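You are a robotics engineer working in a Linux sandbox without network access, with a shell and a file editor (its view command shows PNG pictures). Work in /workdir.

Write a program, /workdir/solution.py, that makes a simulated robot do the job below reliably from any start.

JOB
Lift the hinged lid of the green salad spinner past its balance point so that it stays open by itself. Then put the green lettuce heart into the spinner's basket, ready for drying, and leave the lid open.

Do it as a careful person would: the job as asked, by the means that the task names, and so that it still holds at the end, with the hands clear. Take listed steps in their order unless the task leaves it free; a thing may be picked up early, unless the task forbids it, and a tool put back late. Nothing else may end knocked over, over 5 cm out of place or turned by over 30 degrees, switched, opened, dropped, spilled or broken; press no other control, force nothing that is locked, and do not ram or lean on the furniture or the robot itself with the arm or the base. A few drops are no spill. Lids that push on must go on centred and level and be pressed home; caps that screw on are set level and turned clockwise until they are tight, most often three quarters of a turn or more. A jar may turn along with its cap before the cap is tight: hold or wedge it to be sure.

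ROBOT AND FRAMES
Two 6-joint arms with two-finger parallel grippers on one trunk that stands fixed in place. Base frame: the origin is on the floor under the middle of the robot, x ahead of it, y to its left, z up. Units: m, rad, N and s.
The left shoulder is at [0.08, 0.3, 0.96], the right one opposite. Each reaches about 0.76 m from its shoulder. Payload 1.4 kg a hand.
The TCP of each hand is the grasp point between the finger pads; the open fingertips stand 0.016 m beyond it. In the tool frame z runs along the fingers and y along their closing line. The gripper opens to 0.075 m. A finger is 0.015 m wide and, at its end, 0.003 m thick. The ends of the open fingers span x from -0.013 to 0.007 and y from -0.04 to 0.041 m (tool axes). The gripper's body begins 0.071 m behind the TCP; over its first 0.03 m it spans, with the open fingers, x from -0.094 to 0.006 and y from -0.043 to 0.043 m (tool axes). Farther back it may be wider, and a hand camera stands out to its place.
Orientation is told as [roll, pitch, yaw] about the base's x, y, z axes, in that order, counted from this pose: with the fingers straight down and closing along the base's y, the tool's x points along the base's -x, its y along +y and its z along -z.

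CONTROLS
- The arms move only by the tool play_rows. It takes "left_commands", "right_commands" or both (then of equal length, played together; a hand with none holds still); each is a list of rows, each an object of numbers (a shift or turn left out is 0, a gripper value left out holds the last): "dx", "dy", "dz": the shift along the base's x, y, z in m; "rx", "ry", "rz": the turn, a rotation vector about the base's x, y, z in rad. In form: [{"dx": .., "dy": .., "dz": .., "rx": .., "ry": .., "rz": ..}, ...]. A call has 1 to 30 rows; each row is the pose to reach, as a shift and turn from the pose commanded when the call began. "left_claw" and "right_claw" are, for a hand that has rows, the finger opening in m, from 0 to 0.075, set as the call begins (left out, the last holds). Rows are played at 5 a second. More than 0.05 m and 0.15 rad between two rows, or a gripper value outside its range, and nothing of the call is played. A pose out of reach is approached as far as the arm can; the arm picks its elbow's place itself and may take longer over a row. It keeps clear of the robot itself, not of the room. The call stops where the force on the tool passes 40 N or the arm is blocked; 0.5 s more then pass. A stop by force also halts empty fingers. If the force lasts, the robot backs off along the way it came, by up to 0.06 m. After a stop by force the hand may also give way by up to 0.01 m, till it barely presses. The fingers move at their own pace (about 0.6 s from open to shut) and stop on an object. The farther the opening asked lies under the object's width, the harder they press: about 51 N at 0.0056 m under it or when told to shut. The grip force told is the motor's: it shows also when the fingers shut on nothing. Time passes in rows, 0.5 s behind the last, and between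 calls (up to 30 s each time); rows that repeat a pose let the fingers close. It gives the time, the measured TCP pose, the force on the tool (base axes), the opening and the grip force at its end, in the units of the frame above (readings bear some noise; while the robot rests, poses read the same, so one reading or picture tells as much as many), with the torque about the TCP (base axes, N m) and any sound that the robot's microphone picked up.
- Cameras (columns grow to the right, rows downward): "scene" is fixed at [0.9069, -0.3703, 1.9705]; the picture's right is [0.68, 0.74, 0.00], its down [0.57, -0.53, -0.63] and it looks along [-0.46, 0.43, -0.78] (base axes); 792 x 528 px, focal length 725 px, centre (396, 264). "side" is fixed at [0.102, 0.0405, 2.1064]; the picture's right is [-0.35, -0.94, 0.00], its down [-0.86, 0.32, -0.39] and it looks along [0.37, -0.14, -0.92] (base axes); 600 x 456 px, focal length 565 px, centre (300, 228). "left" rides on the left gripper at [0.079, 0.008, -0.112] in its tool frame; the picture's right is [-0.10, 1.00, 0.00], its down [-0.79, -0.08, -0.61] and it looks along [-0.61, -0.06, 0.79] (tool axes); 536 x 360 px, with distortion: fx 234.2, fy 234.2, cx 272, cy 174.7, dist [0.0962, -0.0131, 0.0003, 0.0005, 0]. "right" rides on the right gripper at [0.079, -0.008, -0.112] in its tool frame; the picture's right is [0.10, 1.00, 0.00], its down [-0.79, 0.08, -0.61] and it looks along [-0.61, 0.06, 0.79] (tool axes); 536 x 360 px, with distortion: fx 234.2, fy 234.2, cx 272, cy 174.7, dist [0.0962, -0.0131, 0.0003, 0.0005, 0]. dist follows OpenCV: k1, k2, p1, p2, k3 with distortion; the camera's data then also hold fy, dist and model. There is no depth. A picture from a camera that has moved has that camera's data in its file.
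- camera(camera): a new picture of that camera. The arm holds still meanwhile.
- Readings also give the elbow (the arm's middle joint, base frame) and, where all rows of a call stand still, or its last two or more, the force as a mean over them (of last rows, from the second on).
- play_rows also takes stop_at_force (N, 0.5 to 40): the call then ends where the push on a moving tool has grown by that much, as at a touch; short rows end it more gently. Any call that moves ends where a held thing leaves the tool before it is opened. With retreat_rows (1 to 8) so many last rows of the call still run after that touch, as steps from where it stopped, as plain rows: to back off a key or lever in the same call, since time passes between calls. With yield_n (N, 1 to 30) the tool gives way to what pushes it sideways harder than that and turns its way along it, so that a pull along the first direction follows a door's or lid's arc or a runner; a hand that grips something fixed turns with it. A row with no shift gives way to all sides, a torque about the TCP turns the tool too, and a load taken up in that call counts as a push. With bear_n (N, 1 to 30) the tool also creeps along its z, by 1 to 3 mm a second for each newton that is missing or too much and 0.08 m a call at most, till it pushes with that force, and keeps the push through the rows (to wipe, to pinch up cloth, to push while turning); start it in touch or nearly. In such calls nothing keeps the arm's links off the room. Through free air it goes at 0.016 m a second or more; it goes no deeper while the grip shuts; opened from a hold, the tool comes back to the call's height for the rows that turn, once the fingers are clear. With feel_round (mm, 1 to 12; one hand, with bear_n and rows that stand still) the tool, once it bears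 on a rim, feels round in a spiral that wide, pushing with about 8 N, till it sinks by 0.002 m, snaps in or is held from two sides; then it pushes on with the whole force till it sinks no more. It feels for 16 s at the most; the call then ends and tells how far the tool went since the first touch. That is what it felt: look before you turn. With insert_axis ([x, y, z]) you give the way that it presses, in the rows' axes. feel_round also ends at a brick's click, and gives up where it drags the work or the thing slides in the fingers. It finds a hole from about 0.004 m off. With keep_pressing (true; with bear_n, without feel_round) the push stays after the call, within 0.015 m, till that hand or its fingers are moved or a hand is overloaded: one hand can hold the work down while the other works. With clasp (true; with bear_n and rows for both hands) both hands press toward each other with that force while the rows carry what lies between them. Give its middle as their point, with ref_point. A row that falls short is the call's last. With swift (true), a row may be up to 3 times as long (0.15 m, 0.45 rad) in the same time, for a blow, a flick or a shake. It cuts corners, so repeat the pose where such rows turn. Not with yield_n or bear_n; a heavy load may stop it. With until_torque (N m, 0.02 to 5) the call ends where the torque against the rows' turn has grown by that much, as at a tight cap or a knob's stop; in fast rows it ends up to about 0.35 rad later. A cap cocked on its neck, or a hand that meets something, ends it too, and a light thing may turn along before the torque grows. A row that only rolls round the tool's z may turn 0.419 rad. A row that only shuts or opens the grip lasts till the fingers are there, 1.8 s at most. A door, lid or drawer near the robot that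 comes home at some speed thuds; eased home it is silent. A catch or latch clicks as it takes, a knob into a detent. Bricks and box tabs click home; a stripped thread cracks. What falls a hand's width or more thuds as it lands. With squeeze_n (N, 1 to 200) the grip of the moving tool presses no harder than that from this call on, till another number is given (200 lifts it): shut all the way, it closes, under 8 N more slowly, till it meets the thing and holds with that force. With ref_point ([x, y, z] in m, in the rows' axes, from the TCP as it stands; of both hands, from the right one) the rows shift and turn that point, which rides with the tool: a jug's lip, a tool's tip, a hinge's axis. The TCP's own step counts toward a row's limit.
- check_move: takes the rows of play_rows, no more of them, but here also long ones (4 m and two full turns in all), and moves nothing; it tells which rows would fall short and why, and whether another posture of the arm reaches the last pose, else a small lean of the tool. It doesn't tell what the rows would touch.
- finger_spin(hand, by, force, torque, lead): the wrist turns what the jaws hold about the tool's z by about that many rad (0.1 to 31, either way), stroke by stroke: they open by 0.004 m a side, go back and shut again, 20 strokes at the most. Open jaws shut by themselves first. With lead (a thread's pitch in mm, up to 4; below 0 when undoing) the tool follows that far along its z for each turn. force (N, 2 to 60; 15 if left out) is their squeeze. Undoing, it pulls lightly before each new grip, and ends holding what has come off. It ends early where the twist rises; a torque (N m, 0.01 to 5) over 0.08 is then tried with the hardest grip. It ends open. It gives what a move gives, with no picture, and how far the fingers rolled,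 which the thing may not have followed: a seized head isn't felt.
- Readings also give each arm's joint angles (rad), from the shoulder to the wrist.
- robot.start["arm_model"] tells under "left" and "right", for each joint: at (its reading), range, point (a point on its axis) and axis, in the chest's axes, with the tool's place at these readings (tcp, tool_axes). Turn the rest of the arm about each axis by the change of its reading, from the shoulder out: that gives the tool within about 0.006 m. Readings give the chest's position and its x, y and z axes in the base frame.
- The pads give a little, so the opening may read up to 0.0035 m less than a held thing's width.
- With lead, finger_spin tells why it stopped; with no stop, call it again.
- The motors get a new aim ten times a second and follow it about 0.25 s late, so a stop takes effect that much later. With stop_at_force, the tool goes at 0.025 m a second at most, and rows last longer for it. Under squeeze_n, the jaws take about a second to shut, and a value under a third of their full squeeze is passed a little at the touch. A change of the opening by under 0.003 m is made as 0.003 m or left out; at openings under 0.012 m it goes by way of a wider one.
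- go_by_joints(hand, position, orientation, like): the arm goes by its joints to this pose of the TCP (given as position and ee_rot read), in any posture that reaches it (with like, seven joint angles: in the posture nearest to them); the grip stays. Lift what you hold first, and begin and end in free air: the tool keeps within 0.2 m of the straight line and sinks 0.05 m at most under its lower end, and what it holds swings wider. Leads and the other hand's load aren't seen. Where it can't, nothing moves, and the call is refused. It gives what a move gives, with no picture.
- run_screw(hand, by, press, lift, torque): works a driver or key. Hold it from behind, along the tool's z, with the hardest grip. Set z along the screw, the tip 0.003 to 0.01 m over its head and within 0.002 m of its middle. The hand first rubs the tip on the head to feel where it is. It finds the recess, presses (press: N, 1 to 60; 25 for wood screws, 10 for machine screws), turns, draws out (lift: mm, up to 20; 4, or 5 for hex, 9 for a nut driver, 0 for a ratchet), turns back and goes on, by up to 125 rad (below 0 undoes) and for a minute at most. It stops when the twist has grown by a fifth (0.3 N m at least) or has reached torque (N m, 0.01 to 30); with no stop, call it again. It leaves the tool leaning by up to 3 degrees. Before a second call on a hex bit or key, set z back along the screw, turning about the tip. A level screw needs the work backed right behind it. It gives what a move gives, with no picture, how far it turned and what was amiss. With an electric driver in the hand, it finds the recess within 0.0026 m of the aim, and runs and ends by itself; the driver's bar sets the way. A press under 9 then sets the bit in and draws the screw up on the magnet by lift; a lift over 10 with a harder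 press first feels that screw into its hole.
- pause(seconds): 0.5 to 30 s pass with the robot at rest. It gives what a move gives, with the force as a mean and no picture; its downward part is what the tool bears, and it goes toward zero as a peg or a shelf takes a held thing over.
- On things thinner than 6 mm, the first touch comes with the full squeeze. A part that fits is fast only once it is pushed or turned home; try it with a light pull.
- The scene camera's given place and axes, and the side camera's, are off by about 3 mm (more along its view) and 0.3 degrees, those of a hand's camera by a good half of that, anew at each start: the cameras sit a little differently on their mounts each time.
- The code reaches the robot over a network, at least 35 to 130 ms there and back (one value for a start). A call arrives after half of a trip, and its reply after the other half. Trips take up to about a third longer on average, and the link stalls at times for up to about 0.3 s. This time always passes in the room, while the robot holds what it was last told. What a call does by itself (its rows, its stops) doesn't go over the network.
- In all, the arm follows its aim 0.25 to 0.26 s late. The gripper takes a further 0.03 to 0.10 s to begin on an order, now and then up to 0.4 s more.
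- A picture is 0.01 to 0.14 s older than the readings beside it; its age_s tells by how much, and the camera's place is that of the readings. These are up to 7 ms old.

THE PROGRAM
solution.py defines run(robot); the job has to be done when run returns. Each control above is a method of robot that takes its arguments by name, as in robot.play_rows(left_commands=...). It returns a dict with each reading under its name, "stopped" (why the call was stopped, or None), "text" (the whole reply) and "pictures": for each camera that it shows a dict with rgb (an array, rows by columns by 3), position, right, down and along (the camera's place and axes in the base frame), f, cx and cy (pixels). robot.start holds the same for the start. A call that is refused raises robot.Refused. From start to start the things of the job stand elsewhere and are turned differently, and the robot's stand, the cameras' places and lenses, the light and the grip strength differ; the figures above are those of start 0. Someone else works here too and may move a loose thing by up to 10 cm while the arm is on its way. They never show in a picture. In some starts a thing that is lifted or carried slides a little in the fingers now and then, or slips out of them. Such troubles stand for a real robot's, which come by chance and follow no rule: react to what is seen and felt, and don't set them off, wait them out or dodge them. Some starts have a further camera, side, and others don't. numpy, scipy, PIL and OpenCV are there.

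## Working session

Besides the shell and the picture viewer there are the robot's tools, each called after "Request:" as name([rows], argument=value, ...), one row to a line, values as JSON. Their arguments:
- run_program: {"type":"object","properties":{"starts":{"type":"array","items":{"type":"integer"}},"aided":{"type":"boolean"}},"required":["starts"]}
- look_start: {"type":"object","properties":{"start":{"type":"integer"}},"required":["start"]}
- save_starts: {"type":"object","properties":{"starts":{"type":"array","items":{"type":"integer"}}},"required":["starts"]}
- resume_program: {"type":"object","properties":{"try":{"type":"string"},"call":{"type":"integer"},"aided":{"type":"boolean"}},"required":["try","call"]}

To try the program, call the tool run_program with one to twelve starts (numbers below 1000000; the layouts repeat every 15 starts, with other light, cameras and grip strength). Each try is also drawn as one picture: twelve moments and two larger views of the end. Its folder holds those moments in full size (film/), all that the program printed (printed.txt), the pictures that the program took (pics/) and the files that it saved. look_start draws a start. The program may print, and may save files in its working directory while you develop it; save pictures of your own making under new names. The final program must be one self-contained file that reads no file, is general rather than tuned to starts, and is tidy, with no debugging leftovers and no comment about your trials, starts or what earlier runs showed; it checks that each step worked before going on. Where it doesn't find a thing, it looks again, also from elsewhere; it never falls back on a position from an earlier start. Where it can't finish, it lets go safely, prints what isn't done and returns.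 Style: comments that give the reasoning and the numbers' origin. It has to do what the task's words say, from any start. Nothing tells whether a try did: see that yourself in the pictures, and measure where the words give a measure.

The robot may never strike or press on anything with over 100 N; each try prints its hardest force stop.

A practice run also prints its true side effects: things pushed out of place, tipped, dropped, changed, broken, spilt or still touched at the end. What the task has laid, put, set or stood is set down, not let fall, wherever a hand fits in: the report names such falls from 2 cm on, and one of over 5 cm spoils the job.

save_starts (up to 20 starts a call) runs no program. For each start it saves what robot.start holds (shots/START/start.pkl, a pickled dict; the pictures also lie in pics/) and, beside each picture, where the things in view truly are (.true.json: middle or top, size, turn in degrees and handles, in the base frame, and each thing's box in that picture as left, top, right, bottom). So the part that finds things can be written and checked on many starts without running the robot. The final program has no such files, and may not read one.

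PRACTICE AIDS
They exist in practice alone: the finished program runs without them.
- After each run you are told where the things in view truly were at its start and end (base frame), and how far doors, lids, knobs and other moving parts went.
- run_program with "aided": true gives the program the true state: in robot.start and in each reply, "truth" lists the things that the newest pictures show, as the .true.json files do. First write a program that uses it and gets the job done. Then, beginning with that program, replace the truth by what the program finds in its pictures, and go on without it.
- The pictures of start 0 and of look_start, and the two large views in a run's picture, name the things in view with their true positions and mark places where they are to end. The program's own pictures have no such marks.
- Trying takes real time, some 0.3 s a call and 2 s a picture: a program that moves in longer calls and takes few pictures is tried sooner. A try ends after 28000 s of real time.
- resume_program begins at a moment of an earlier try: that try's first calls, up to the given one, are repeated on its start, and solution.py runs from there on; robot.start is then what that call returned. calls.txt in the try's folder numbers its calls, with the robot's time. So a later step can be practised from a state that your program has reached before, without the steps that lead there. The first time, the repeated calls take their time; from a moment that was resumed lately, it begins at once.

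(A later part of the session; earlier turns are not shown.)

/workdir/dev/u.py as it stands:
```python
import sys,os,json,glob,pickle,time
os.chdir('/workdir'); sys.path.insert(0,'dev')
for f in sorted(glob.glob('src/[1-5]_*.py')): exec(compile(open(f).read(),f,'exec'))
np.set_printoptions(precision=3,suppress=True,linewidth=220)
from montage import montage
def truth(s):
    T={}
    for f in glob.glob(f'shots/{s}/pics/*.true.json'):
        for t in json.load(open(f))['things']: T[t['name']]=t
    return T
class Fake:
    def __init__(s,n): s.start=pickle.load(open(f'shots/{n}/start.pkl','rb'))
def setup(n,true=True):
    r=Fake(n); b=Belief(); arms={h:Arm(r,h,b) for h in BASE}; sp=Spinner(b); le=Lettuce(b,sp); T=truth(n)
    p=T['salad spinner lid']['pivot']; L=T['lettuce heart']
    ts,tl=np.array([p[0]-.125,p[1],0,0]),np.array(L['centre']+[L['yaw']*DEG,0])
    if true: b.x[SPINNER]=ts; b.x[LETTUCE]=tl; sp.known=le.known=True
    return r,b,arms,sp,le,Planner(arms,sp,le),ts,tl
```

Request:
run_program(starts=[195,196,197,205,207,202])

```text
start 195: the program ran to its end; ended at 177 s after 102 calls; force stops 0; side effects: none; picture: runs/028_start195/film.png
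truly, at the start (base frame, m): salad spinner lid middle [0.545, 0.05, 1.072], turned to -0.0 degrees (shut 0.0, open 100.0); lettuce heart middle [0.53, 0.252, 0.931], turned -172.0 degrees; felt waxing pad middle [0.374, 0.42, 0.925], turned 97.0 degrees; market tray middle [0.5, -0.45, 0.93], turned 90.0 degrees; spinner basket middle [0.55, 0.05, 0.986], turned to 0.0 degrees (shut 0.0, open 360.0); salad spinner middle [0.55, 0.035, 0.983], turned -90.0 degrees; comfrey packet middle [0.58, 0.57, 0.909], turned 86.0 degrees; salad spinner crank middle [0.55, -0.145, 0.977], turned to 0.0 degrees (shut 0.0, open 360.0)
truly, at the end (base frame, m): salad spinner lid middle [0.688, 0.05, 1.2], turned to 97.5 degrees (shut 0.0, open 100.0); lettuce heart middle [0.579, 0.055, 0.985], turned -82.0 degrees; spinner basket top [0.546, 0.051, 0.954], turned -90.0 degrees; felt waxing pad middle [0.374, 0.42, 0.925], turned 97.0 degrees; market tray middle [0.5, -0.45, 0.93], turned 90.0 degrees; salad spinner crank middle [0.545, -0.144, 0.977], turned to -0.0 degrees (shut 0.0, open 360.0)
truly, parts that move: salad spinner lid turns from 0 (shut) to 100 (open) degrees: -0 at the start, -0 to 97.5 on the way, 97.5 at the end; spinner basket turns from 0 (shut) to 360 (open) degrees: 0 at the start, 0 to 0 on the way, -0 at the end; salad spinner crank turns from 0 (shut) to 360 (open) degrees: 0 at the start, 0 to 0 on the way, -0 at the end; bottle capper lever turns from 0 (shut) to 53 (open) degrees: -0 at the start, -0 to -0 on the way, -0 at the end; spinner basket turns from 0 (shut) to 360 (open) degrees: -0 at the start, -0 to -0 on the way, -0 at the end; spinner basket turns from 0 (shut) to 360 (open) degrees: 0 at the start, -0.1 to 0 on the way,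 -0.1 at the end; soap press lever turns from 0 (shut) to 53 (open) degrees: -0 at the start, -0 to -0 on the way, -0 at the end
The lid stands open.
The lettuce lies in the basket.

start 196: the program ran to its end; ended at 177 s after 96 calls; force stops 0; side effects: none; picture: runs/028_start196/film.png
truly, at the start (base frame, m): salad spinner lid middle [0.545, 0.0, 1.072], turned to -0.0 degrees (shut 0.0, open 100.0); lettuce heart middle [0.614, 0.231, 0.931], turned -159.0 degrees; market tray middle [0.5, -0.5, 0.93], turned 90.0 degrees; felt waxing pad middle [0.576, 0.37, 0.925], turned 97.0 degrees; comfrey packet middle [0.58, 0.52, 0.909], turned 86.0 degrees; spinner basket middle [0.55, 0.0, 0.986], turned to 0.0 degrees (shut 0.0, open 360.0); salad spinner middle [0.55, -0.015, 0.983], turned -90.0 degrees; salad spinner crank middle [0.55, -0.195, 0.977], turned to 0.0 degrees (shut 0.0, open 360.0)
truly, at the end (base frame, m): salad spinner lid middle [0.687, 0.001, 1.2], turned to 96.9 degrees (shut 0.0, open 100.0); lettuce heart middle [0.577, -0.001, 0.985], turned -94.0 degrees; spinner basket top [0.546, 0.0, 0.954], turned -95.0 degrees; market tray middle [0.5, -0.5, 0.93], turned 90.0 degrees; felt waxing pad middle [0.576, 0.37, 0.925], turned 97.0 degrees; salad spinner crank middle [0.547, -0.194, 0.977], turned to -1.2 degrees (shut 0.0, open 360.0); comfrey packet middle [0.58, 0.52, 0.909], turned 86.0 degrees
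truly, parts that move: salad spinner lid turns from 0 (shut) to 100 (open) degrees: -0 at the start, -0 to 96.9 on the way, 96.9 at the end; spinner basket turns from 0 (shut) to 360 (open) degrees: 0 at the start, 0 to 0 on the way, 0 at the end; salad spinner crank turns from 0 (shut) to 360 (open) degrees: 0 at the start, -1.2 to 0 on the way, -1.2 at the end; bottle capper lever turns from 0 (shut) to 53 (open) degrees: -0 at the start, -0 to -0 on the way, -0 at the end; soap press lever turns from 0 (shut) to 53 (open) degrees: -0 at the start, -0 to -0 on the way, -0 at the end; spinner basket turns from 0 (shut) to 360 (open) degrees: 0 at the start, -4.9 to 0 on the way, -4.9 at the end
The lid stands open.
The lettuce lies in the basket.

start 197: the program ran to its end; ended at 283 s after 146 calls; force stops 0; side effects: none; picture: runs/028_start197/film.png
truly, at the start (base frame, m): salad spinner lid middle [0.545, 0.0, 1.072], turned to -0.0 degrees (shut 0.0, open 100.0); lettuce heart middle [0.618, 0.183, 0.931], turned 171.0 degrees; felt waxing pad middle [0.564, 0.37, 0.925], turned 97.0 degrees; market tray middle [0.5, -0.5, 0.93], turned 90.0 degrees; comfrey packet middle [0.58, 0.52, 0.909], turned 86.0 degrees; spinner basket middle [0.55, 0.0, 0.986], turned to 0.0 degrees (shut 0.0, open 360.0); salad spinner middle [0.55, -0.015, 0.983], turned -90.0 degrees; salad spinner crank middle [0.55, -0.195, 0.977], turned to 0.0 degrees (shut 0.0, open 360.0)
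truly, at the end (base frame, m): salad spinner lid middle [0.545, 0.0, 1.072], turned to -0.0 degrees (shut 0.0, open 100.0); lettuce heart middle [0.618, 0.183, 0.931], turned 171.0 degrees; market tray middle [0.5, -0.5, 0.93], turned 90.0 degrees; felt waxing pad middle [0.564, 0.37, 0.925], turned 97.0 degrees; salad spinner crank middle [0.55, -0.195, 0.977], turned to 0.0 degrees (shut 0.0, open 360.0); comfrey packet middle [0.58, 0.52, 0.909], turned 86.0 degrees
truly, parts that move: salad spinner lid turns from 0 (shut) to 100 (open) degrees: -0 at the start, -0 to -0 on the way, -0 at the end; spinner basket turns from 0 (shut) to 360 (open) degrees: 0 at the start, 0 to 0 on the way, 0 at the end; salad spinner crank turns from 0 (shut) to 360 (open) degrees: 0 at the start, 0 to 0 on the way, 0 at the end; bottle capper lever turns from 0 (shut) to 53 (open) degrees: -0 at the start, -0 to -0 on the way, -0 at the end; soap press lever turns from 0 (shut) to 53 (open) degrees: -0 at the start, -0 to -0 on the way, -0 at the end
Setback: the salad spinner is nowhere to be seen.
Setback: the salad spinner is nowhere to be seen.
Setback: the salad spinner is nowhere to be seen.
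Setback: the salad spinner is nowhere to be seen.
Setback: the salad spinner is nowhere to be seen.
Setback: the salad spinner is nowhere to be seen.
Setback: the salad spinner is nowhere to be seen.
Setback: the salad spinner is nowhere to be seen.
Not done: the lid isn't seen to stand open.
Not done: the lettuce isn't seen to lie in the basket.

start 205: the program ran to its end; ended at 190 s after 106 calls; force stops 0; side effects: none; picture: runs/028_start205/film.png
truly, at the start (base frame, m): salad spinner lid middle [0.545, -0.05, 1.072], turned to -0.0 degrees (shut 0.0, open 100.0); lettuce heart middle [0.529, 0.239, 0.931], turned -163.0 degrees; felt waxing pad middle [0.355, 0.32, 0.925], turned 97.0 degrees; market tray middle [0.5, -0.55, 0.93], turned 90.0 degrees; comfrey packet middle [0.58, 0.47, 0.909], turned 86.0 degrees; salad spinner crank middle [0.55, -0.245, 0.977], turned to 0.0 degrees (shut 0.0, open 360.0); spinner basket middle [0.55, -0.05, 0.986], turned to 0.0 degrees (shut 0.0, open 360.0)
truly, at the end (base frame, m): salad spinner lid middle [0.688, -0.048, 1.199], turned to 100.0 degrees (shut 0.0, open 100.0); lettuce heart middle [0.575, -0.05, 0.985], turned 91.0 degrees; spinner basket top [0.54, -0.049, 0.954], turned -89.0 degrees; felt waxing pad middle [0.355, 0.32, 0.925], turned 97.0 degrees; salad spinner crank middle [0.542, -0.244, 0.977], turned to 0.0 degrees (shut 0.0, open 360.0); market tray middle [0.5, -0.55, 0.93], turned 90.0 degrees; comfrey packet middle [0.58, 0.47, 0.909], turned 86.0 degrees
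truly, parts that move: salad spinner lid turns from 0 (shut) to 100 (open) degrees: -0 at the start, -0 to 100 on the way, 100 at the end; salad spinner crank turns from 0 (shut) to 360 (open) degrees: 0 at the start, 0 to 0 on the way, 0 at the end; spinner basket turns from 0 (shut) to 360 (open) degrees: 0 at the start, 0 to 0 on the way, 0 at the end; bottle capper lever turns from 0 (shut) to 53 (open) degrees: -0 at the start, -0 to -0 on the way, -0 at the end; spinner basket turns from 0 (shut) to 360 (open) degrees: 0 at the start, 0 to 0 on the way, 0 at the end; spinner basket turns from 0 (shut) to 360 (open) degrees: 0 at the start, 0 to 0 on the way, 0 at the end; spinner basket turns from 0 (shut) to 360 (open) degrees: 0 at the start, 0 to 0.1 on the way, 0.1 at the end; soap press lever turns from 0 (shut) to 53 (open) degrees: -0 at the start, -0 to -0 on the way, -0 at the end
The lid stands open.
The lettuce lies in the basket.

start 207: the program ran to its end; ended at 216 s after 121 calls; force stops 0; side effects: none; picture: runs/028_start207/film.png
truly, at the start (base frame, m): salad spinner lid middle [0.545, -0.1, 1.072], turned to -0.0 degrees (shut 0.0, open 100.0); lettuce heart middle [0.677, 0.113, 0.931], turned 124.0 degrees; felt waxing pad middle [0.499, 0.27, 0.925], turned 97.0 degrees; market tray middle [0.5, -0.6, 0.93], turned 90.0 degrees; comfrey packet middle [0.58, 0.42, 0.909], turned 86.0 degrees; salad spinner crank middle [0.55, -0.295, 0.977], turned to 0.0 degrees (shut 0.0, open 360.0); spinner basket middle [0.55, -0.1, 0.986], turned to 0.0 degrees (shut 0.0, open 360.0)
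truly, at the end (base frame, m): salad spinner lid middle [0.691, -0.104, 1.2], turned to 98.0 degrees (shut 0.0, open 100.0); lettuce heart middle [0.582, -0.101, 0.985], turned 87.0 degrees; spinner basket top [0.547, -0.099, 0.954], turned -92.0 degrees; salad spinner crank middle [0.541, -0.294, 0.977], turned to -0.0 degrees (shut 0.0, open 360.0); felt waxing pad middle [0.501, 0.276, 0.925], turned 90.0 degrees; comfrey packet middle [0.58, 0.42, 0.909], turned 86.0 degrees; market tray middle [0.5, -0.6, 0.93], turned 90.0 degrees
truly, parts that move: salad spinner lid turns from 0 (shut) to 100 (open) degrees: -0 at the start, -0 to 98 on the way, 98 at the end; salad spinner crank turns from 0 (shut) to 360 (open) degrees: 0 at the start, 0 to 0 on the way, -0 at the end; spinner basket turns from 0 (shut) to 360 (open) degrees: 0 at the start, 0 to 0 on the way, 0 at the end; bottle capper lever turns from 0 (shut) to 53 (open) degrees: -0 at the start, -0 to -0 on the way, -0 at the end; soap press lever turns from 0 (shut) to 53 (open) degrees: -0 at the start, -0 to -0 on the way, -0 at the end; spinner basket turns from 0 (shut) to 360 (open) degrees: 0 at the start, 0 to 0 on the way, 0 at the end; spinner basket turns from 0 (shut) to 360 (open) degrees: 0 at the start, 0 to 0 on the way, 0 at the end; spinner basket turns from 0 (shut) to 360 (open) degrees: 0 at the start, -0.2 to 0 on the way, -0.2 at the end
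The lid stands open.
The lettuce lies in the basket.

start 202: the program ran to its end; ended at 132 s after 76 calls; force stops 0; side effects: none; picture: runs/028_start202/film.png
truly, at the start (base frame, m): salad spinner lid middle [0.545, 0.0, 1.072], turned to -0.0 degrees (shut 0.0, open 100.0); lettuce heart middle [0.677, 0.218, 0.931], turned -37.0 degrees; felt waxing pad middle [0.539, 0.37, 0.925], turned 97.0 degrees; market tray middle [0.5, -0.5, 0.93], turned 90.0 degrees; comfrey packet middle [0.58, 0.52, 0.909], turned 86.0 degrees; spinner basket middle [0.55, 0.0, 0.986], turned to 0.0 degrees (shut 0.0, open 360.0); salad spinner crank middle [0.55, -0.195, 0.977], turned to 0.0 degrees (shut 0.0, open 360.0); salad spinner middle [0.55, -0.015, 0.983], turned -90.0 degrees
truly, at the end (base frame, m): salad spinner lid middle [0.689, 0.0, 1.2], turned to 98.1 degrees (shut 0.0, open 100.0); lettuce heart middle [0.581, 0.0, 0.985], turned -91.0 degrees; spinner basket top [0.545, 0.001, 0.954], turned -91.0 degrees; market tray middle [0.5, -0.5, 0.93], turned 90.0 degrees; felt waxing pad middle [0.539, 0.37, 0.925], turned 97.0 degrees; salad spinner crank middle [0.543, -0.194, 0.977], turned to -0.1 degrees (shut 0.0, open 360.0); comfrey packet middle [0.58, 0.52, 0.909], turned 86.0 degrees
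truly, parts that move: salad spinner lid turns from 0 (shut) to 100 (open) degrees: -0 at the start, -0 to 98.1 on the way, 98.1 at the end; spinner basket turns from 0 (shut) to 360 (open) degrees: 0 at the start, 0 to 0 on the way, 0 at the end; salad spinner crank turns from 0 (shut) to 360 (open) degrees: 0 at the start, -0.1 to 0 on the way, -0.1 at the end; bottle capper lever turns from 0 (shut) to 53 (open) degrees: -0 at the start, -0 to -0 on the way, -0 at the end; spinner basket turns from 0 (shut) to 360 (open) degrees: 0 at the start, -0.4 to 0 on the way, -0.4 at the end; soap press lever turns from 0 (shut) to 53 (open) degrees: -0 at the start, -0 to -0 on the way, -0 at the end
The lid stands open.
The lettuce lies in the basket.
```

```bash
cd /workdir && head -60 runs/028_start197/log.txt | cut -c1-260; ls runs/028_start197 runs/028_start197/pics | head -40; grep -h on_end runs/028*/log.txt; python3 dev/sum.py 028
```

```text
clear_hands []
    play l 8 t 2.9 at [0.266 0.397 1.186] err [ 0.1 -2.8 -1.2] 1.0deg gap 0.0749 F [1.1, -2.3, -2.3]  
    play r 8 t 5.2 at [ 0.265 -0.403  1.182] err [-0.8 -3.6 -5.8] 0.9deg gap 0.0749 F [0.4, 1.7, -1.2]  
find_spinner []
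    play l 15 t 10.0 at [0.45  0.076 1.208] err [-1.   5.4  3. ] 1.4deg gap 0.0749 F [0.3, 1.0, 0.4]  
    play l 6 t 12.9 at [0.525 0.242 1.207] err [-5.2 -4.6  1.2] 0.7deg gap 0.0749 F [-4.8, 1.8, -4.6]  
    play l 5 t 15.9 at [0.376 0.244 1.197] err [11.6  1.3 -4. ] 0.3deg gap 0.0749 F [3.8, -1.9, 5.9]  
    play l 10 t 20.1 at [0.26  0.4   1.188] err [-6.1  0.3  0. ] 0.4deg gap 0.0749 F [0.9, -1.4, 0.3]  
    play r 7 t 22.2 at [ 0.44  -0.251  1.214] err [-5.5  0.9  7.6] 1.3deg gap 0.0749 F [-6.0, -1.5, -8.6]  
    play r 7 t 26.0 at [ 0.27  -0.396  1.183] err [ 4.   3.4 -5. ] 1.0deg gap 0.0749 F [1.3, 1.2, 2.5]  
    play l 8 t 28.4 at [0.455 0.397 1.216] err [-0.9 -0.6  3.5] 0.4deg gap 0.0749 F [-4.9, -0.3, -8.0]  
    play l 8 t 32.5 at [0.266 0.396 1.185] err [-0.  -3.3 -3.1] 0.8deg gap 0.0749 F [1.1, -1.6, -0.8]  
    play r 8 t 34.9 at [ 0.453 -0.433  1.211] err [-1.3 -0.2  3.2] 1.2deg gap 0.0749 F [-4.6, 1.1, -7.3]  
  !! find_spinner the salad spinner is nowhere to be seen
clear_hands []
    play r 8 t 39.5 at [ 0.267 -0.401  1.187] err [ 1.1 -1.2 -0.3] 1.1deg gap 0.0749 F [2.5, 0.7, 6.2]  
find_spinner []
    play l 15 t 44.2 at [0.452 0.075 1.203] err [ 0.6  4.4 -1.4] 1.0deg gap 0.0749 F [-3.7, 4.4, -5.5]  
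    play l 6 t 47.1 at [0.528 0.242 1.209] err [-2.8 -3.8  3.1] 0.5deg gap 0.0749 F [-5.6, 0.6, -6.6]  
    play l 5 t 50.1 at [0.369 0.247 1.199] err [ 4.6  4.5 -2.5] 0.6deg gap 0.0749 F [3.4, -1.2, 5.2]  
    play l 10 t 54.3 at [0.263 0.398 1.187] err [-2.8 -1.3 -0.5] 0.9deg gap 0.0749 F [1.8, -1.0, 3.5]  
    play r 7 t 56.5 at [ 0.447 -0.254  1.206] err [ 0.9 -2.1 -1.1] 1.1deg gap 0.0749 F [-5.6, -0.7, -8.8]  
    play r 7 t 60.2 at [ 0.263 -0.393  1.187] err [-3.3  6.4 -0.4] 1.1deg gap 0.0749 F [0.5, 0.9, 2.9]  
    play l 8 t 62.7 at [0.455 0.4   1.212] err [-0.7  2.4 -0.7] 0.7deg gap 0.0749 F [-6.7, -1.4, -9.1]  
    play l 8 t 66.9 at [0.268 0.395 1.188] err [ 2.3 -4.9  0.5] 0.8deg gap 0.0749 F [1.3, -1.9, 5.0]  
    play r 8 t 69.5 at [ 0.455 -0.438  1.208] err [ 0.9 -5.5 -0.7] 1.0deg gap 0.0749 F [-6.9, 2.6, -8.6]  
  !! find_spinner the salad spinner is nowhere to be seen
clear_hands []
    play r 8 t 74.0 at [ 0.267 -0.396  1.187] err [ 1.1  3.5 -0.9] 0.8deg gap 0.0749 F [0.9, 0.9, 2.6]  
find_spinner []
    play l 15 t 78.7 at [0.449 0.075 1.205] err [-2.4  4.8  0.4] 0.9deg gap 0.0749 F [-5.2, 4.7, -7.9]  
    play l 6 t 81.7 at [0.529 0.243 1.205] err [-1.  -3.7 -0.4] 0.5deg gap 0.0749 F [1.8, -1.1, 2.2]  
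    play l 5 t 84.7 at [0.371 0.244 1.202] err [6.5 1.8 0.7] 0.5deg gap 0.0749 F [-0.5, 2.8, -3.1]  
    play l 10 t 88.8 at [0.261 0.398 1.186] err [-4.9 -1.5 -1.9] 0.7deg gap 0.0749 F [3.1, -2.3, 2.9]  
    play r 7 t 91.0 at [ 0.446 -0.253  1.209] err [ 0.2 -1.3  2.1] 0.7deg gap 0.0749 F [2.9, -0.5, 3.1]  
    play r 7 t 94.8 at [ 0.266 -0.399  1.186] err [-0.3  0.1 -1.9] 1.0deg gap 0.0749 F [1.0, 1.6, 4.3]  
    play l 8 t 97.2 at [0.456 0.399 1.216] err [-0.   1.2  3.4] 0.7deg gap 0.0749 F [-5.0, -0.1, -7.7]  
    play l 8 t 101.5 at [0.268 0.398 1.185] err [ 2.1 -1.3 -2.7] 0.7deg gap 0.0749 F [0.1, -1.7, -0.3]  
    play r 8 t 103.8 at [ 0.452 -0.436  1.205] err [-2.4 -3.2 -3.2] 1.0deg gap 0.0749 F [-5.7, 1.6, -8.2]  
  !! find_spinner the salad spinner is nowhere to be seen
clear_hands []
    play r 8 t 108.4 at [ 0.267 -0.395  1.188] err [1.3 4.2 0.4] 1.0deg gap 0.0749 F [1.9, 0.3, 5.0]  
find_spinner []
    play l 15 t 113.1 at [0.448 0.073 1.21 ] err [-3.6  2.9  5.3] 0.9deg gap 0.0749 F [0.1, 0.8, 0.1]  
    play l 6 t 116.1 at [0.532 0.241 1.204] err [ 1.8 -5.2 -1.3] 0.7deg gap 0.0749 F [-8.3, 2.5, -8.6]  
    play l 5 t 119.1 at [0.365 0.245 1.198] err [ 0.1  3.1 -2.9] 0.5deg gap 0.0749 F [3.3, 1.1, 5.8]  
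    play l 10 t 123.5 at [0.264 0.398 1.188] err [-2.4 -1.3  0.1] 0.4deg gap 0.0749 F [3.5, -2.2, 3.9]  
    play r 7 t 125.7 at [ 0.444 -0.254  1.208] err [-1.5 -1.5  0.9] 1.0deg gap 0.0749 F [-5.3, -1.5, -8.1]  
    play r 7 t 129.5 at [ 0.267 -0.397  1.185] err [ 1.   2.7 -2.4] 1.1deg gap 0.0749 F [2.5, 1.2, 3.9]  
    play l 8 t 131.8 at [0.456 0.395 1.214] err [ 0.5 -2.6  1.5] 0.9deg gap 0.0749 F [-3.0, -0.1, -4.4]  
    play l 8 t 136.1 at [0.267 0.4   1.187] err [ 1.3  0.7 -1.2] 0.9deg gap 0.0749 F [2.1, -1.0, 4.5]  
    play r 8 t 138.5 at [ 0.451 -0.435  1.212] err [-2.8 -2.3  4.1] 0.8deg gap 0.0749 F [1.5, -2.1, 4.7]  
  !! find_spinner the salad spinner is nowhere to be seen
clear_hands []
    play r 8 t 142.9 at [ 0.269 -0.396  1.183] err [ 3.1  3.4 -4.5] 1.0deg gap 0.0749 F [0.9, -0.4, 4.1]  
find_spinner []
    play l 15 t 147.9 at [0.45  0.075 1.204] err [-1.7  4.4 -0.4] 0.8deg gap 0.0749 F [1.3, -0.9, 1.5]  
    play l 6 t 150.9 at [0.527 0.242 1.209] err [-3.5 -4.5  3.3] 0.4deg gap 0.0749 F [0.8, -0.1, 1.0]  
    play l 5 t 154.0 at [0.374 0.245 1.199] err [ 9.4  2.3 -2. ] 1.0deg gap 0.0749 F [3.6, -0.3, 5.9]  
    play l 10 t 158.2 at [0.261 0.398 1.185] err [-5.1 -1.1 -2.8] 0.6deg gap 0.0749 F [1.0, -0.8, 4.8]  
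runs/028_start197:
calls.txt
film
film.png
log.txt
pics
printed.txt
rec.pkl
solution.py

runs/028_start197/pics:
000_left.json
000_left.png
000_right.json
000_right.png
000_scene.json
000_scene.png
000_side.json
000_side.png
004_scene.json
004_scene.png
005_side.json
005_side.png
007_left.json
007_left.png
010_left.json
010_left.png
012_left.json
012_left.png
016_right.json
016_right.png
020_left.json
020_left.png
024_right.json
024_right.png
027_scene.json
027_scene.png
028_side.json
028_side.png
030_left.json
  on_end None lying/standing [0.15, 0.43]
  on_end None lying/standing [0.15, 0.41]
  on_end None lying/standing [0.15, 0.44]
  on_end None lying/standing [0.13, 0.41]
  on_end None lying/standing [0.13, 0.41]
== 028_start195 pick l 7.6; turn l 2.4; pick l 2.0; held[-11 -0 12 ] 35 r 15 l 9 s 11; held[-11 0 12 ] 35 r 14 l 8 s 11; held[-12 1 13 ] 35 r 15 l 9 s 11; share left 0.98
   low ['35:sal lay_in_ba 0.44/4'] big [] gaps 0.0626
== 028_start196 pick l 12.2; turn l 3.3; pick l 2.6; held[-12 0 12 ] 33 r 13 l 7 s 10; held[-13 1 12 ] 33 r 13 l 6 s 10; held[-12 2 12 ] 31 r 12 l 5 s 10; share left 0.99
   low [] big ['pick@96.1 22'] gaps 0.0626 0.0631 0.0632 0.0631
== 028_start197 !! find_spinner the salad spinner is nowhere to be seen; !! find_spinner the salad spinner is nowhere to be seen; !! find_spinner the salad spinner is nowhere to be seen; !! find_spinner the salad spinner is nowhere to be seen; !! find_spinner the salad spinner is nowhere to be seen; !! find_spinner the salad spinner is nowhere to be seen; !! find_spinner the salad spinner is nowhere to be seen; !! find_spinner the salad spinner is nowhere to be seen
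   low [] big [] gaps 
== 028_start202 pick l 3.2; held[-9 2 12 ] 46 r 14 l 8 s 15; held[-9 2 12 ] 45 r 14 l 7 s 15; held[-9 2 13 ] 45 r 14 l 8 s 14; share left 0.97
   low [] big ['pick@94.0 26'] gaps 0.0632
== 028_start205 pick l 14.1; turn l 2.8; pick r 1.9; held[-10 -1 10 ] 38 r 14 l 8 s 13; held[-10 -1 10 ] 38 r 14 l 8 s 13; held[-11 1 10 ] 38 r 14 l 8 s 12; share right 0.84
   low ['3:sal find_spin 0.05/2', '6:sal find_spin 0.17/2', '13:sal reach_und 0.32/0', '15:sal reach_und 0.32/0', '37:let lay_in_ba 0.52/0', '38:sal lay_in_ba 0.65/11', '40:sal lay_in_ba 0.51/3', '41:sal look_into 0.54/1'] big ['pick@100.1 16', 'lay_on_ta@107.7 14', 'lay_in_ba@160.8 17'] gaps 0.0602 0.0637
== 028_start207 pick l 23.8; turn l 9.7; pick r 1.9; held[-13 -1 12 ] 33 r 14 l 8 s 10; held[-13 -2 13 ] 33 r 14 l 8 s 10; held[-14 -1 14 ] 37 r 15 l 8 s 11; share right 0.91
   low ['11:sal reach_und 0.39/0', '13:sal reach_und 0.43/1', '19:sal reach_und 0.47/1', '30:let lay_on_ta 0.42/2', '31:let lay_on_ta 0.15/4', '32:let lay_on_ta 0.28/4', '33:let lay_on_ta 0.46/1', '34:let lay_on_ta 0.46/4', '35:let lay_on_ta 0.15/1'] big ['let_go_of@49.8 16', 'pick@126.5 33', 'lay_on_ta@131.5 18', 'pick@177.4 19'] gaps 0.0612 0.0616 0.0612
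```

View /workdir/runs/028_start197/film.png

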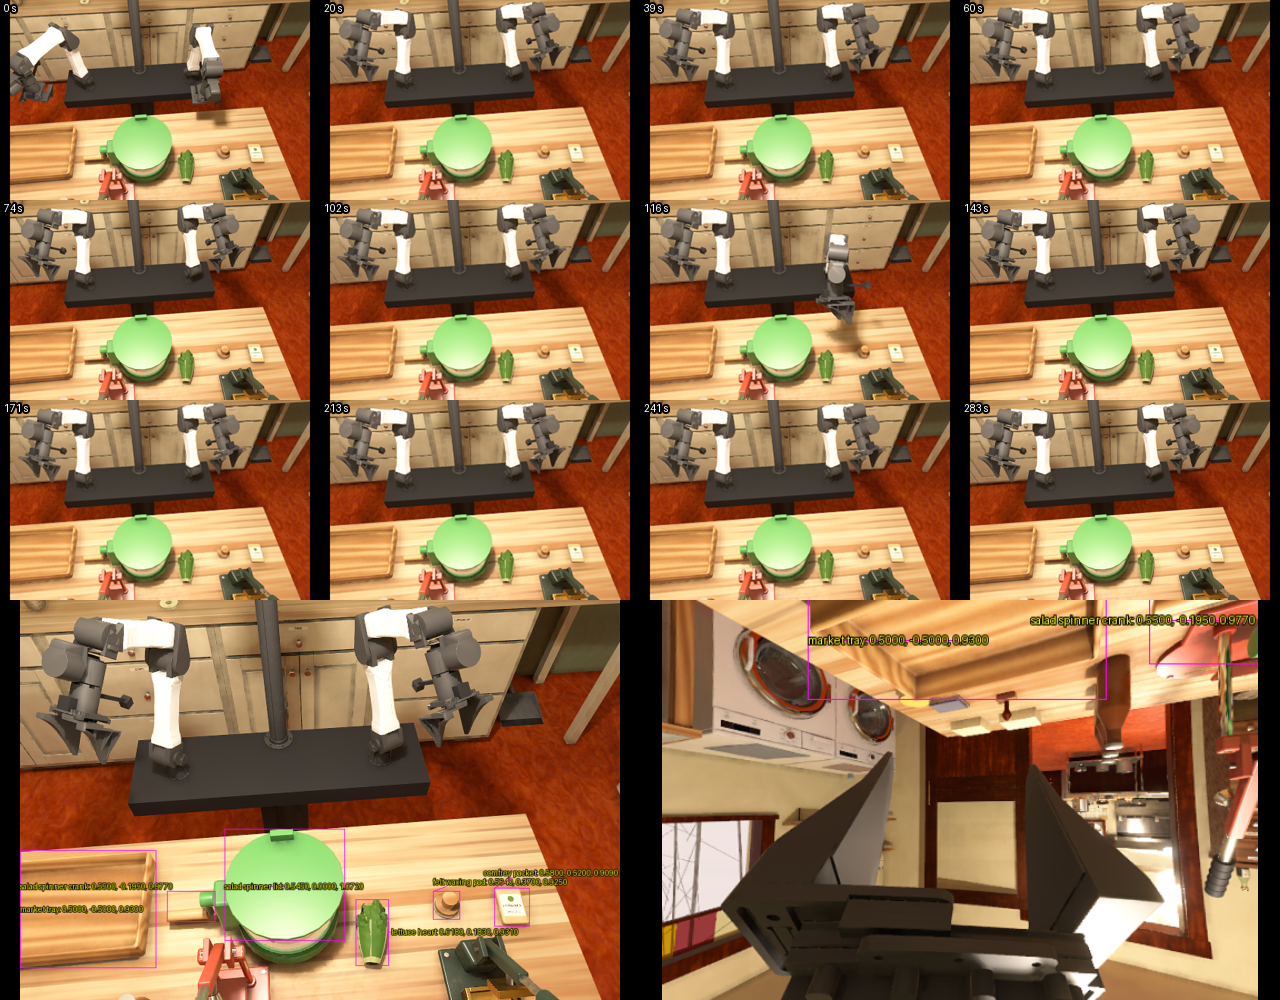

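```bash
cd /workdir && python3 -c "
import cv2,numpy as np
d='runs/028_start197/pics/'
ims=[cv2.imread(d+n+'.png') for n in ['004_scene','005_side','007_left','016_right']]
H=528
row1=np.hstack([cv2.copyMakeBorder(i,0,H-i.shape[0],0,0,0) for i in ims[:2]])
row2=np.hstack(ims[2:])
row2=cv2.copyMakeBorder(row2,0,0,0,row1.shape[1]-row2.shape[1],0)
cv2.imwrite('dev/t.png',np.vstack([row1,row2]))
"
```

```text
(no output)
```

View /workdir/dev/t.png

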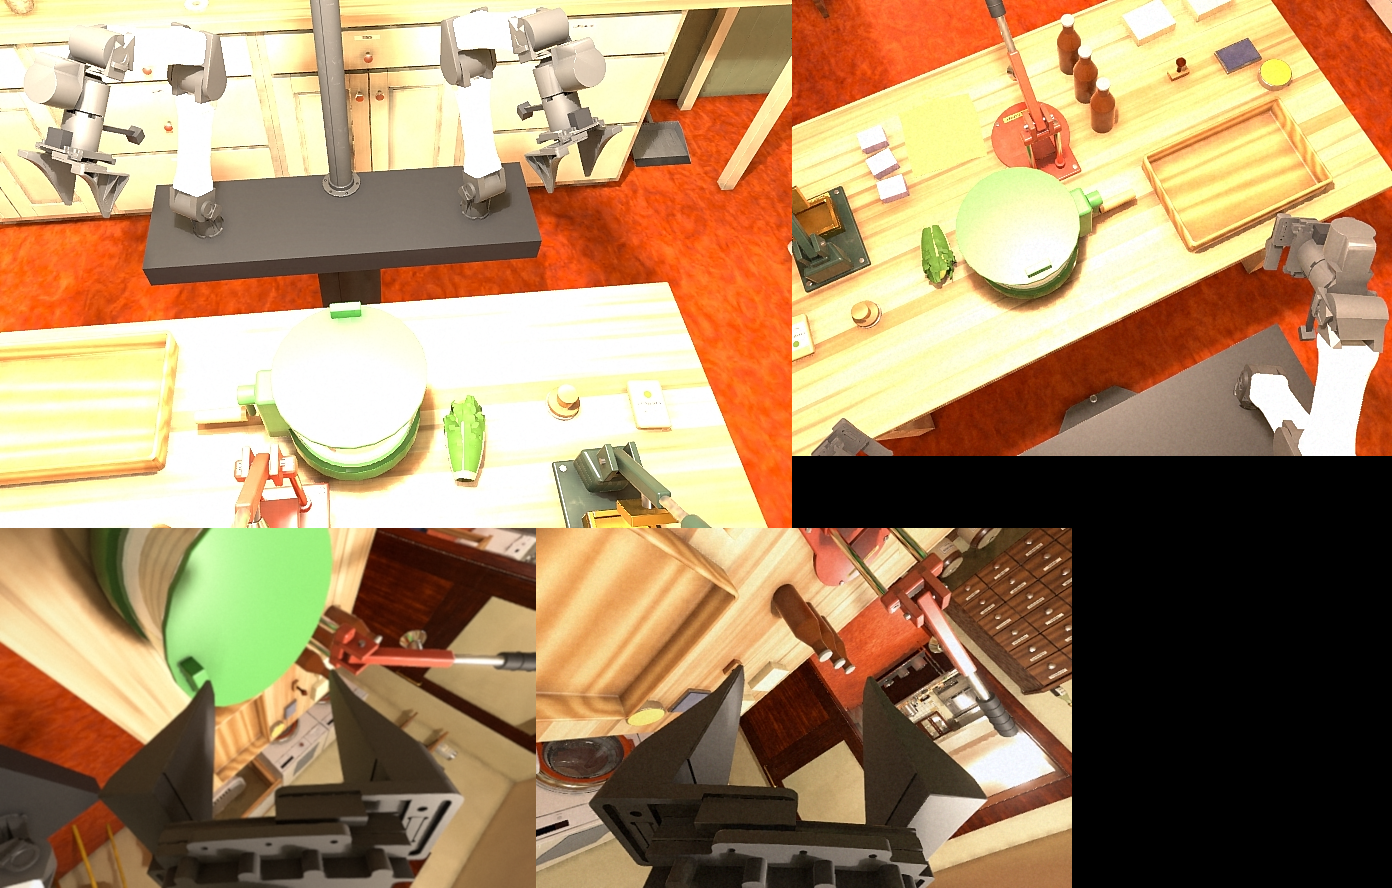

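Request:
save_starts(starts=[300,301,302,303,304,305,306,307,308,309,310,311,312,313,314,315,316,317,318,319])

```text
shots/300: start.pkl, pics/000_scene.true.json, pics/000_right.true.json, pics/000_left.true.json, pics/000_side.true.json
shots/301: start.pkl, pics/000_scene.true.json, pics/000_right.true.json, pics/000_left.true.json, pics/000_side.true.json
shots/302: start.pkl, pics/000_scene.true.json, pics/000_right.true.json, pics/000_left.true.json, pics/000_side.true.json
shots/303: start.pkl, pics/000_scene.true.json, pics/000_right.true.json, pics/000_left.true.json, pics/000_side.true.json
shots/304: start.pkl, pics/000_scene.true.json, pics/000_right.true.json, pics/000_left.true.json, pics/000_side.true.json
shots/305: start.pkl, pics/000_scene.true.json, pics/000_right.true.json, pics/000_left.true.json, pics/000_side.true.json
shots/306: start.pkl, pics/000_scene.true.json, pics/000_right.true.json, pics/000_left.true.json, pics/000_side.true.json
shots/307: start.pkl, pics/000_scene.true.json, pics/000_right.true.json, pics/000_left.true.json, pics/000_side.true.json
shots/308: start.pkl, pics/000_scene.true.json, pics/000_right.true.json, pics/000_left.true.json, pics/000_side.true.json
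shots/309: start.pkl, pics/000_scene.true.json, pics/000_right.true.json, pics/000_left.true.json, pics/000_side.true.json
shots/310: start.pkl, pics/000_scene.true.json, pics/000_right.true.json, pics/000_left.true.json, pics/000_side.true.json
shots/311: start.pkl, pics/000_scene.true.json, pics/000_right.true.json, pics/000_left.true.json, pics/000_side.true.json
shots/312: start.pkl, pics/000_scene.true.json, pics/000_right.true.json, pics/000_left.true.json, pics/000_side.true.json
shots/313: start.pkl, pics/000_scene.true.json, pics/000_right.true.json, pics/000_left.true.json, pics/000_side.true.json
shots/314: start.pkl, pics/000_scene.true.json, pics/000_right.true.json, pics/000_left.true.json, pics/000_side.true.json
shots/315: start.pkl, pics/000_scene.true.json, pics/000_right.true.json, pics/000_left.true.json, pics/000_side.true.json
shots/316: start.pkl, pics/000_scene.true.json, pics/000_right.true.json, pics/000_left.true.json, pics/000_side.true.json
shots/317: start.pkl, pics/000_scene.true.json, pics/000_right.true.json, pics/000_left.true.json, pics/000_side.true.json
shots/318: start.pkl, pics/000_scene.true.json, pics/000_right.true.json, pics/000_left.true.json, pics/000_side.true.json
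shots/319: start.pkl, pics/000_scene.true.json, pics/000_right.true.json, pics/000_left.true.json, pics/000_side.true.json
```

```bash
cd /workdir && ls shots | tr '\n' ' '; ls dev; cat dev/dry.py
```

```text
0 1 10 11 12 13 14 15 16 17 18 19 2 3 300 301 302 303 304 305 306 307 308 309 310 311 312 313 314 315 316 317 318 319 4 5 6 7 8 9 a1.py
a2.py
a3.py
a4.py
a5.py
a6.py
a7.py
a8.py
a9.py
a9b.py
b1.py
b2.py
b3.py
b4.py
body.py
build.sh
c1.py
c2.py
c3.py
c4.py
cal.pkl
cam.py
crop.py
d1.py
d2.py
d3.py
d4.py
d5.py
d6.pkl
d6.py
d7.py
d8.py
dbg.py
droptest.py
dry.py
e1.py
e2.py
e3.py
e4.py
ed.py
explib.py
f1.py
f2.py
f3.py
f4.py
f5.py
f6.py
head.py
k0.py
k1.py
kin.py
mk.sh
montage.py
moved.py
r.py
s1.py
s2.py
s3.py
shifttest.py
sol_012.py
solution_15of15.py
src_15of15
standtest.py
sum.py
t.png
t.py
u.py
vis0.py
watch.py
# kinematic dry run: perfect arms, no vision. usage: dry.py layouts [dx dy dyaw of the spinner] 
from u import *
class Ref(Exception): pass
class Sim:
    Refused=Ref
    def __init__(s,n):
        s.start=pickle.load(open(f'shots/{n}/start.pkl','rb')); s.r={k:v for k,v in s.start.items() if k!='pictures'}; s.rows=0; s.job=None; s.next_gap=None
    def play_rows(s,**k):
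        h='left' if 'left_commands' in k else 'right'; rows=k[h+'_commands']; assert len(rows)<=30; s.rows+=len(rows)+3
        d=np.array([[r[x] for x in('dx','dy','dz','rx','ry','rz')] for r in rows]); d0=np.r_[np.zeros((1,6)),d]
        R=Rot.from_rotvec(d0[:,3:])
        assert length(np.diff(d0[:,:3],axis=0)).max()<=.05 and (R[1:]*R[:-1].inv()).magnitude().max()<=.15
        s.r[h+'_position']=np.array(s.r[h+'_position'])+d[-1,:3]
        s.r[h+'_ee_rot']=(R[-1]*Rot.from_euler('xyz',s.r[h+'_ee_rot'])).as_euler('xyz')
        if h+'_claw' in k: s.r[h+'_finger_gap']={HANDLE_SQUEEZE:.05,LETTUCE_SQUEEZE:.062}.get(k.get('squeeze_n'),k[h+'_claw'])
        s.r['stopped']=None; s.r['text']=''; return s.r
class Dry(Job):
    def __init__(s,n,ts=None,tl=None,verbose=True):
        r=Sim(n); Job.__init__(s,r); *_,a,b=setup(n); s.ts=a if ts is None else ts(a); s.tl=b if tl is None else tl(b); s.worst=(1,''); s.notes=[]; s.turns=0; s.v=verbose
        rt=s.planner.route
        def route(arm,goal):
            t=time.process_time(); way=rt(arm,goal); c=np.r_[[arm.q],way]; fine=np.linspace(c[:-1],c[1:],4 if len(way)>1 else 60,axis=1).reshape(-1,6); room=s.planner.free_room(arm,fine)
            ms=room.min(0)-np.minimum(np.minimum(room[0],room[-1]),.04); k=ms.argmin(); m=ms[k]; room=room[:,k]
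            if m<s.worst[0]: s.worst=(m,'%s %s min %.0f ends %.0f %.0f'%(sys._getframe(3).f_code.co_name,sys._getframe(2).f_code.co_name,room.min()*1e3,room[0]*1e3,room[-1]*1e3))
            return way
        s.planner.route=route
        pp=s.planner.plan_picking
        def plan_picking(g): p=pp(g); s.notes.append('pick %s %.1f'%(p.arm.hand[0],p.cost)); return p
        s.planner.plan_picking=plan_picking
        po=s.planner.plan_opening
        def plan_opening(): p=po(); s.notes.append('lift %s %.1f push %.1f'%(p[0].arm.hand[0],p[0].cost,p[1].cost)); return p
        s.planner.plan_opening=plan_opening
        s.lettuce.clutter=lambda v:(lambda at:0*at[...,0])
        s.belief.x[SPINNER]=s.ts
    def look(s,*a): return []
    def check(s,*a):
        if sys._getframe(1).f_code.co_name=='push_lid_over': s.belief.x[3]=98*DEG
    def seek(s,thing,views):
        if thing is s.lettuce: s.belief.x[LETTUCE]=s.tl
        return True
    def find_spinner(s): s.spinner.known=True
    def see_in_hand(s,arm,views): m,a=s.lettuce.in_tool(s.belief.x); return m,a[:,0]
    def lay_on_table(s,plan,there): Job.lay_on_table(s,plan,there); s.tl=there; s.notes.append('turn %s %.1f'%(plan.arm.hand[0],plan.cost))
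    def let_go_of_lettuce(s,arm):
        s.lettuce_done=sys._getframe(1).f_code.co_name=='lay_in_basket'; Job.let_go_of_lettuce(s,arm)
    def look_into_basket(s):
        middle=vector(*s.spinner.state[:2],FLOOR+2*LYING); s.look_at(s.nearest_arm(middle),middle,steep=60*DEG); s.lettuce_in=getattr(s,'lettuce_done',False)
def go(tag,j):
    t=time.process_time()
    try: j.do(); j.leave(); res='ok'
    except Setback as e: res='!! %s'%e
    print(tag,res,'; '.join(j.notes),'| %.0fs cpu %.0fs worst %.0f %s'%(j.robot.rows*.2,time.process_time()-t,j.worst[0]*1e3,j.worst[1]),flush=True)
if __name__=='__main__':
    for n in eval(sys.argv[1]): go(n,Dry(n))
```

Request:
save_starts(starts=[320,321,322,323,324,325,326,327,328,329,330,331,332,333,334,335,336,337,338,339])

```text
shots/320: start.pkl, pics/000_scene.true.json, pics/000_right.true.json, pics/000_left.true.json, pics/000_side.true.json
shots/321: start.pkl, pics/000_scene.true.json, pics/000_right.true.json, pics/000_left.true.json, pics/000_side.true.json
shots/322: start.pkl, pics/000_scene.true.json, pics/000_right.true.json, pics/000_left.true.json, pics/000_side.true.json
shots/323: start.pkl, pics/000_scene.true.json, pics/000_right.true.json, pics/000_left.true.json, pics/000_side.true.json
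shots/324: start.pkl, pics/000_scene.true.json, pics/000_right.true.json, pics/000_left.true.json, pics/000_side.true.json
shots/325: start.pkl, pics/000_scene.true.json, pics/000_right.true.json, pics/000_left.true.json, pics/000_side.true.json
shots/326: start.pkl, pics/000_scene.true.json, pics/000_right.true.json, pics/000_left.true.json, pics/000_side.true.json
shots/327: start.pkl, pics/000_scene.true.json, pics/000_right.true.json, pics/000_left.true.json, pics/000_side.true.json
shots/328: start.pkl, pics/000_scene.true.json, pics/000_right.true.json, pics/000_left.true.json, pics/000_side.true.json
shots/329: start.pkl, pics/000_scene.true.json, pics/000_right.true.json, pics/000_left.true.json, pics/000_side.true.json
shots/330: start.pkl, pics/000_scene.true.json, pics/000_right.true.json, pics/000_left.true.json, pics/000_side.true.json
shots/331: start.pkl, pics/000_scene.true.json, pics/000_right.true.json, pics/000_left.true.json, pics/000_side.true.json
shots/332: start.pkl, pics/000_scene.true.json, pics/000_right.true.json, pics/000_left.true.json, pics/000_side.true.json
shots/333: start.pkl, pics/000_scene.true.json, pics/000_right.true.json, pics/000_left.true.json, pics/000_side.true.json
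shots/334: start.pkl, pics/000_scene.true.json, pics/000_right.true.json, pics/000_left.true.json, pics/000_side.true.json
shots/335: start.pkl, pics/000_scene.true.json, pics/000_right.true.json, pics/000_left.true.json, pics/000_side.true.json
shots/336: start.pkl, pics/000_scene.true.json, pics/000_right.true.json, pics/000_left.true.json, pics/000_side.true.json
shots/337: start.pkl, pics/000_scene.true.json, pics/000_right.true.json, pics/000_left.true.json, pics/000_side.true.json
shots/338: start.pkl, pics/000_scene.true.json, pics/000_right.true.json, pics/000_left.true.json, pics/000_side.true.json
shots/339: start.pkl, pics/000_scene.true.json, pics/000_right.true.json, pics/000_left.true.json, pics/000_side.true.json
```

Request:
save_starts(starts=[340,341,342,343,344,345,346,347,348,349,350,351,352,353,354,355,356,357,358,197])

```text
shots/340: start.pkl, pics/000_scene.true.json, pics/000_right.true.json, pics/000_left.true.json, pics/000_side.true.json
shots/341: start.pkl, pics/000_scene.true.json, pics/000_right.true.json, pics/000_left.true.json, pics/000_side.true.json
shots/342: start.pkl, pics/000_scene.true.json, pics/000_right.true.json, pics/000_left.true.json, pics/000_side.true.json
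shots/343: start.pkl, pics/000_scene.true.json, pics/000_right.true.json, pics/000_left.true.json, pics/000_side.true.json
shots/344: start.pkl, pics/000_scene.true.json, pics/000_right.true.json, pics/000_left.true.json, pics/000_side.true.json
shots/345: start.pkl, pics/000_scene.true.json, pics/000_right.true.json, pics/000_left.true.json, pics/000_side.true.json
shots/346: start.pkl, pics/000_scene.true.json, pics/000_right.true.json, pics/000_left.true.json, pics/000_side.true.json
shots/347: start.pkl, pics/000_scene.true.json, pics/000_right.true.json, pics/000_left.true.json, pics/000_side.true.json
shots/348: start.pkl, pics/000_scene.true.json, pics/000_right.true.json, pics/000_left.true.json, pics/000_side.true.json
shots/349: start.pkl, pics/000_scene.true.json, pics/000_right.true.json, pics/000_left.true.json, pics/000_side.true.json
shots/350: start.pkl, pics/000_scene.true.json, pics/000_right.true.json, pics/000_left.true.json, pics/000_side.true.json
shots/351: start.pkl, pics/000_scene.true.json, pics/000_right.true.json, pics/000_left.true.json, pics/000_side.true.json
shots/352: start.pkl, pics/000_scene.true.json, pics/000_right.true.json, pics/000_left.true.json, pics/000_side.true.json
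shots/353: start.pkl, pics/000_scene.true.json, pics/000_right.true.json, pics/000_left.true.json, pics/000_side.true.json
shots/354: start.pkl, pics/000_scene.true.json, pics/000_right.true.json, pics/000_left.true.json, pics/000_side.true.json
shots/355: start.pkl, pics/000_scene.true.json, pics/000_right.true.json, pics/000_left.true.json, pics/000_side.true.json
shots/356: start.pkl, pics/000_scene.true.json, pics/000_right.true.json, pics/000_left.true.json, pics/000_side.true.json
shots/357: start.pkl, pics/000_scene.true.json, pics/000_right.true.json, pics/000_left.true.json, pics/000_side.true.json
shots/358: start.pkl, pics/000_scene.true.json, pics/000_right.true.json, pics/000_left.true.json, pics/000_side.true.json
shots/197: start.pkl, pics/000_scene.true.json, pics/000_right.true.json, pics/000_left.true.json, pics/000_side.true.json
```

```bash
cd /workdir && cat dev/u.py; cat dev/ed.py; ls runs/*/rec.pkl | wc -l
```

```text
import sys,os,json,glob,pickle,time
os.chdir('/workdir'); sys.path.insert(0,'dev')
for f in sorted(glob.glob('src/[1-5]_*.py')): exec(compile(open(f).read(),f,'exec'))
np.set_printoptions(precision=3,suppress=True,linewidth=220)
from montage import montage
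def truth(s):
    T={}
    for f in glob.glob(f'shots/{s}/pics/*.true.json'):
        for t in json.load(open(f))['things']: T[t['name']]=t
    return T
class Fake:
    def __init__(s,n): s.start=pickle.load(open(f'shots/{n}/start.pkl','rb'))
def setup(n,true=True):
    r=Fake(n); b=Belief(); arms={h:Arm(r,h,b) for h in BASE}; sp=Spinner(b); le=Lettuce(b,sp); T=truth(n)
    p=T['salad spinner lid']['pivot']; L=T['lettuce heart']
    ts,tl=np.array([p[0]-.125,p[1],0,0]),np.array(L['centre']+[L['yaw']*DEG,0])
    if true: b.x[SPINNER]=ts; b.x[LETTUCE]=tl; sp.known=le.known=True
    return r,b,arms,sp,le,Planner(arms,sp,le),ts,tl
def sub(f,a,b):
    f={'G':'src/1_geometry.py','V':'src/2_vision.py','A':'src/3_arm.py','P':'src/4_plan.py','J':'src/5_job.py'}.get(f,f)
    s=open('/workdir/'+f).read(); assert s.count(a)==1,(f,s.count(a),a[:60]); open('/workdir/'+f,'w').write(s.replace(a,b))
70
```

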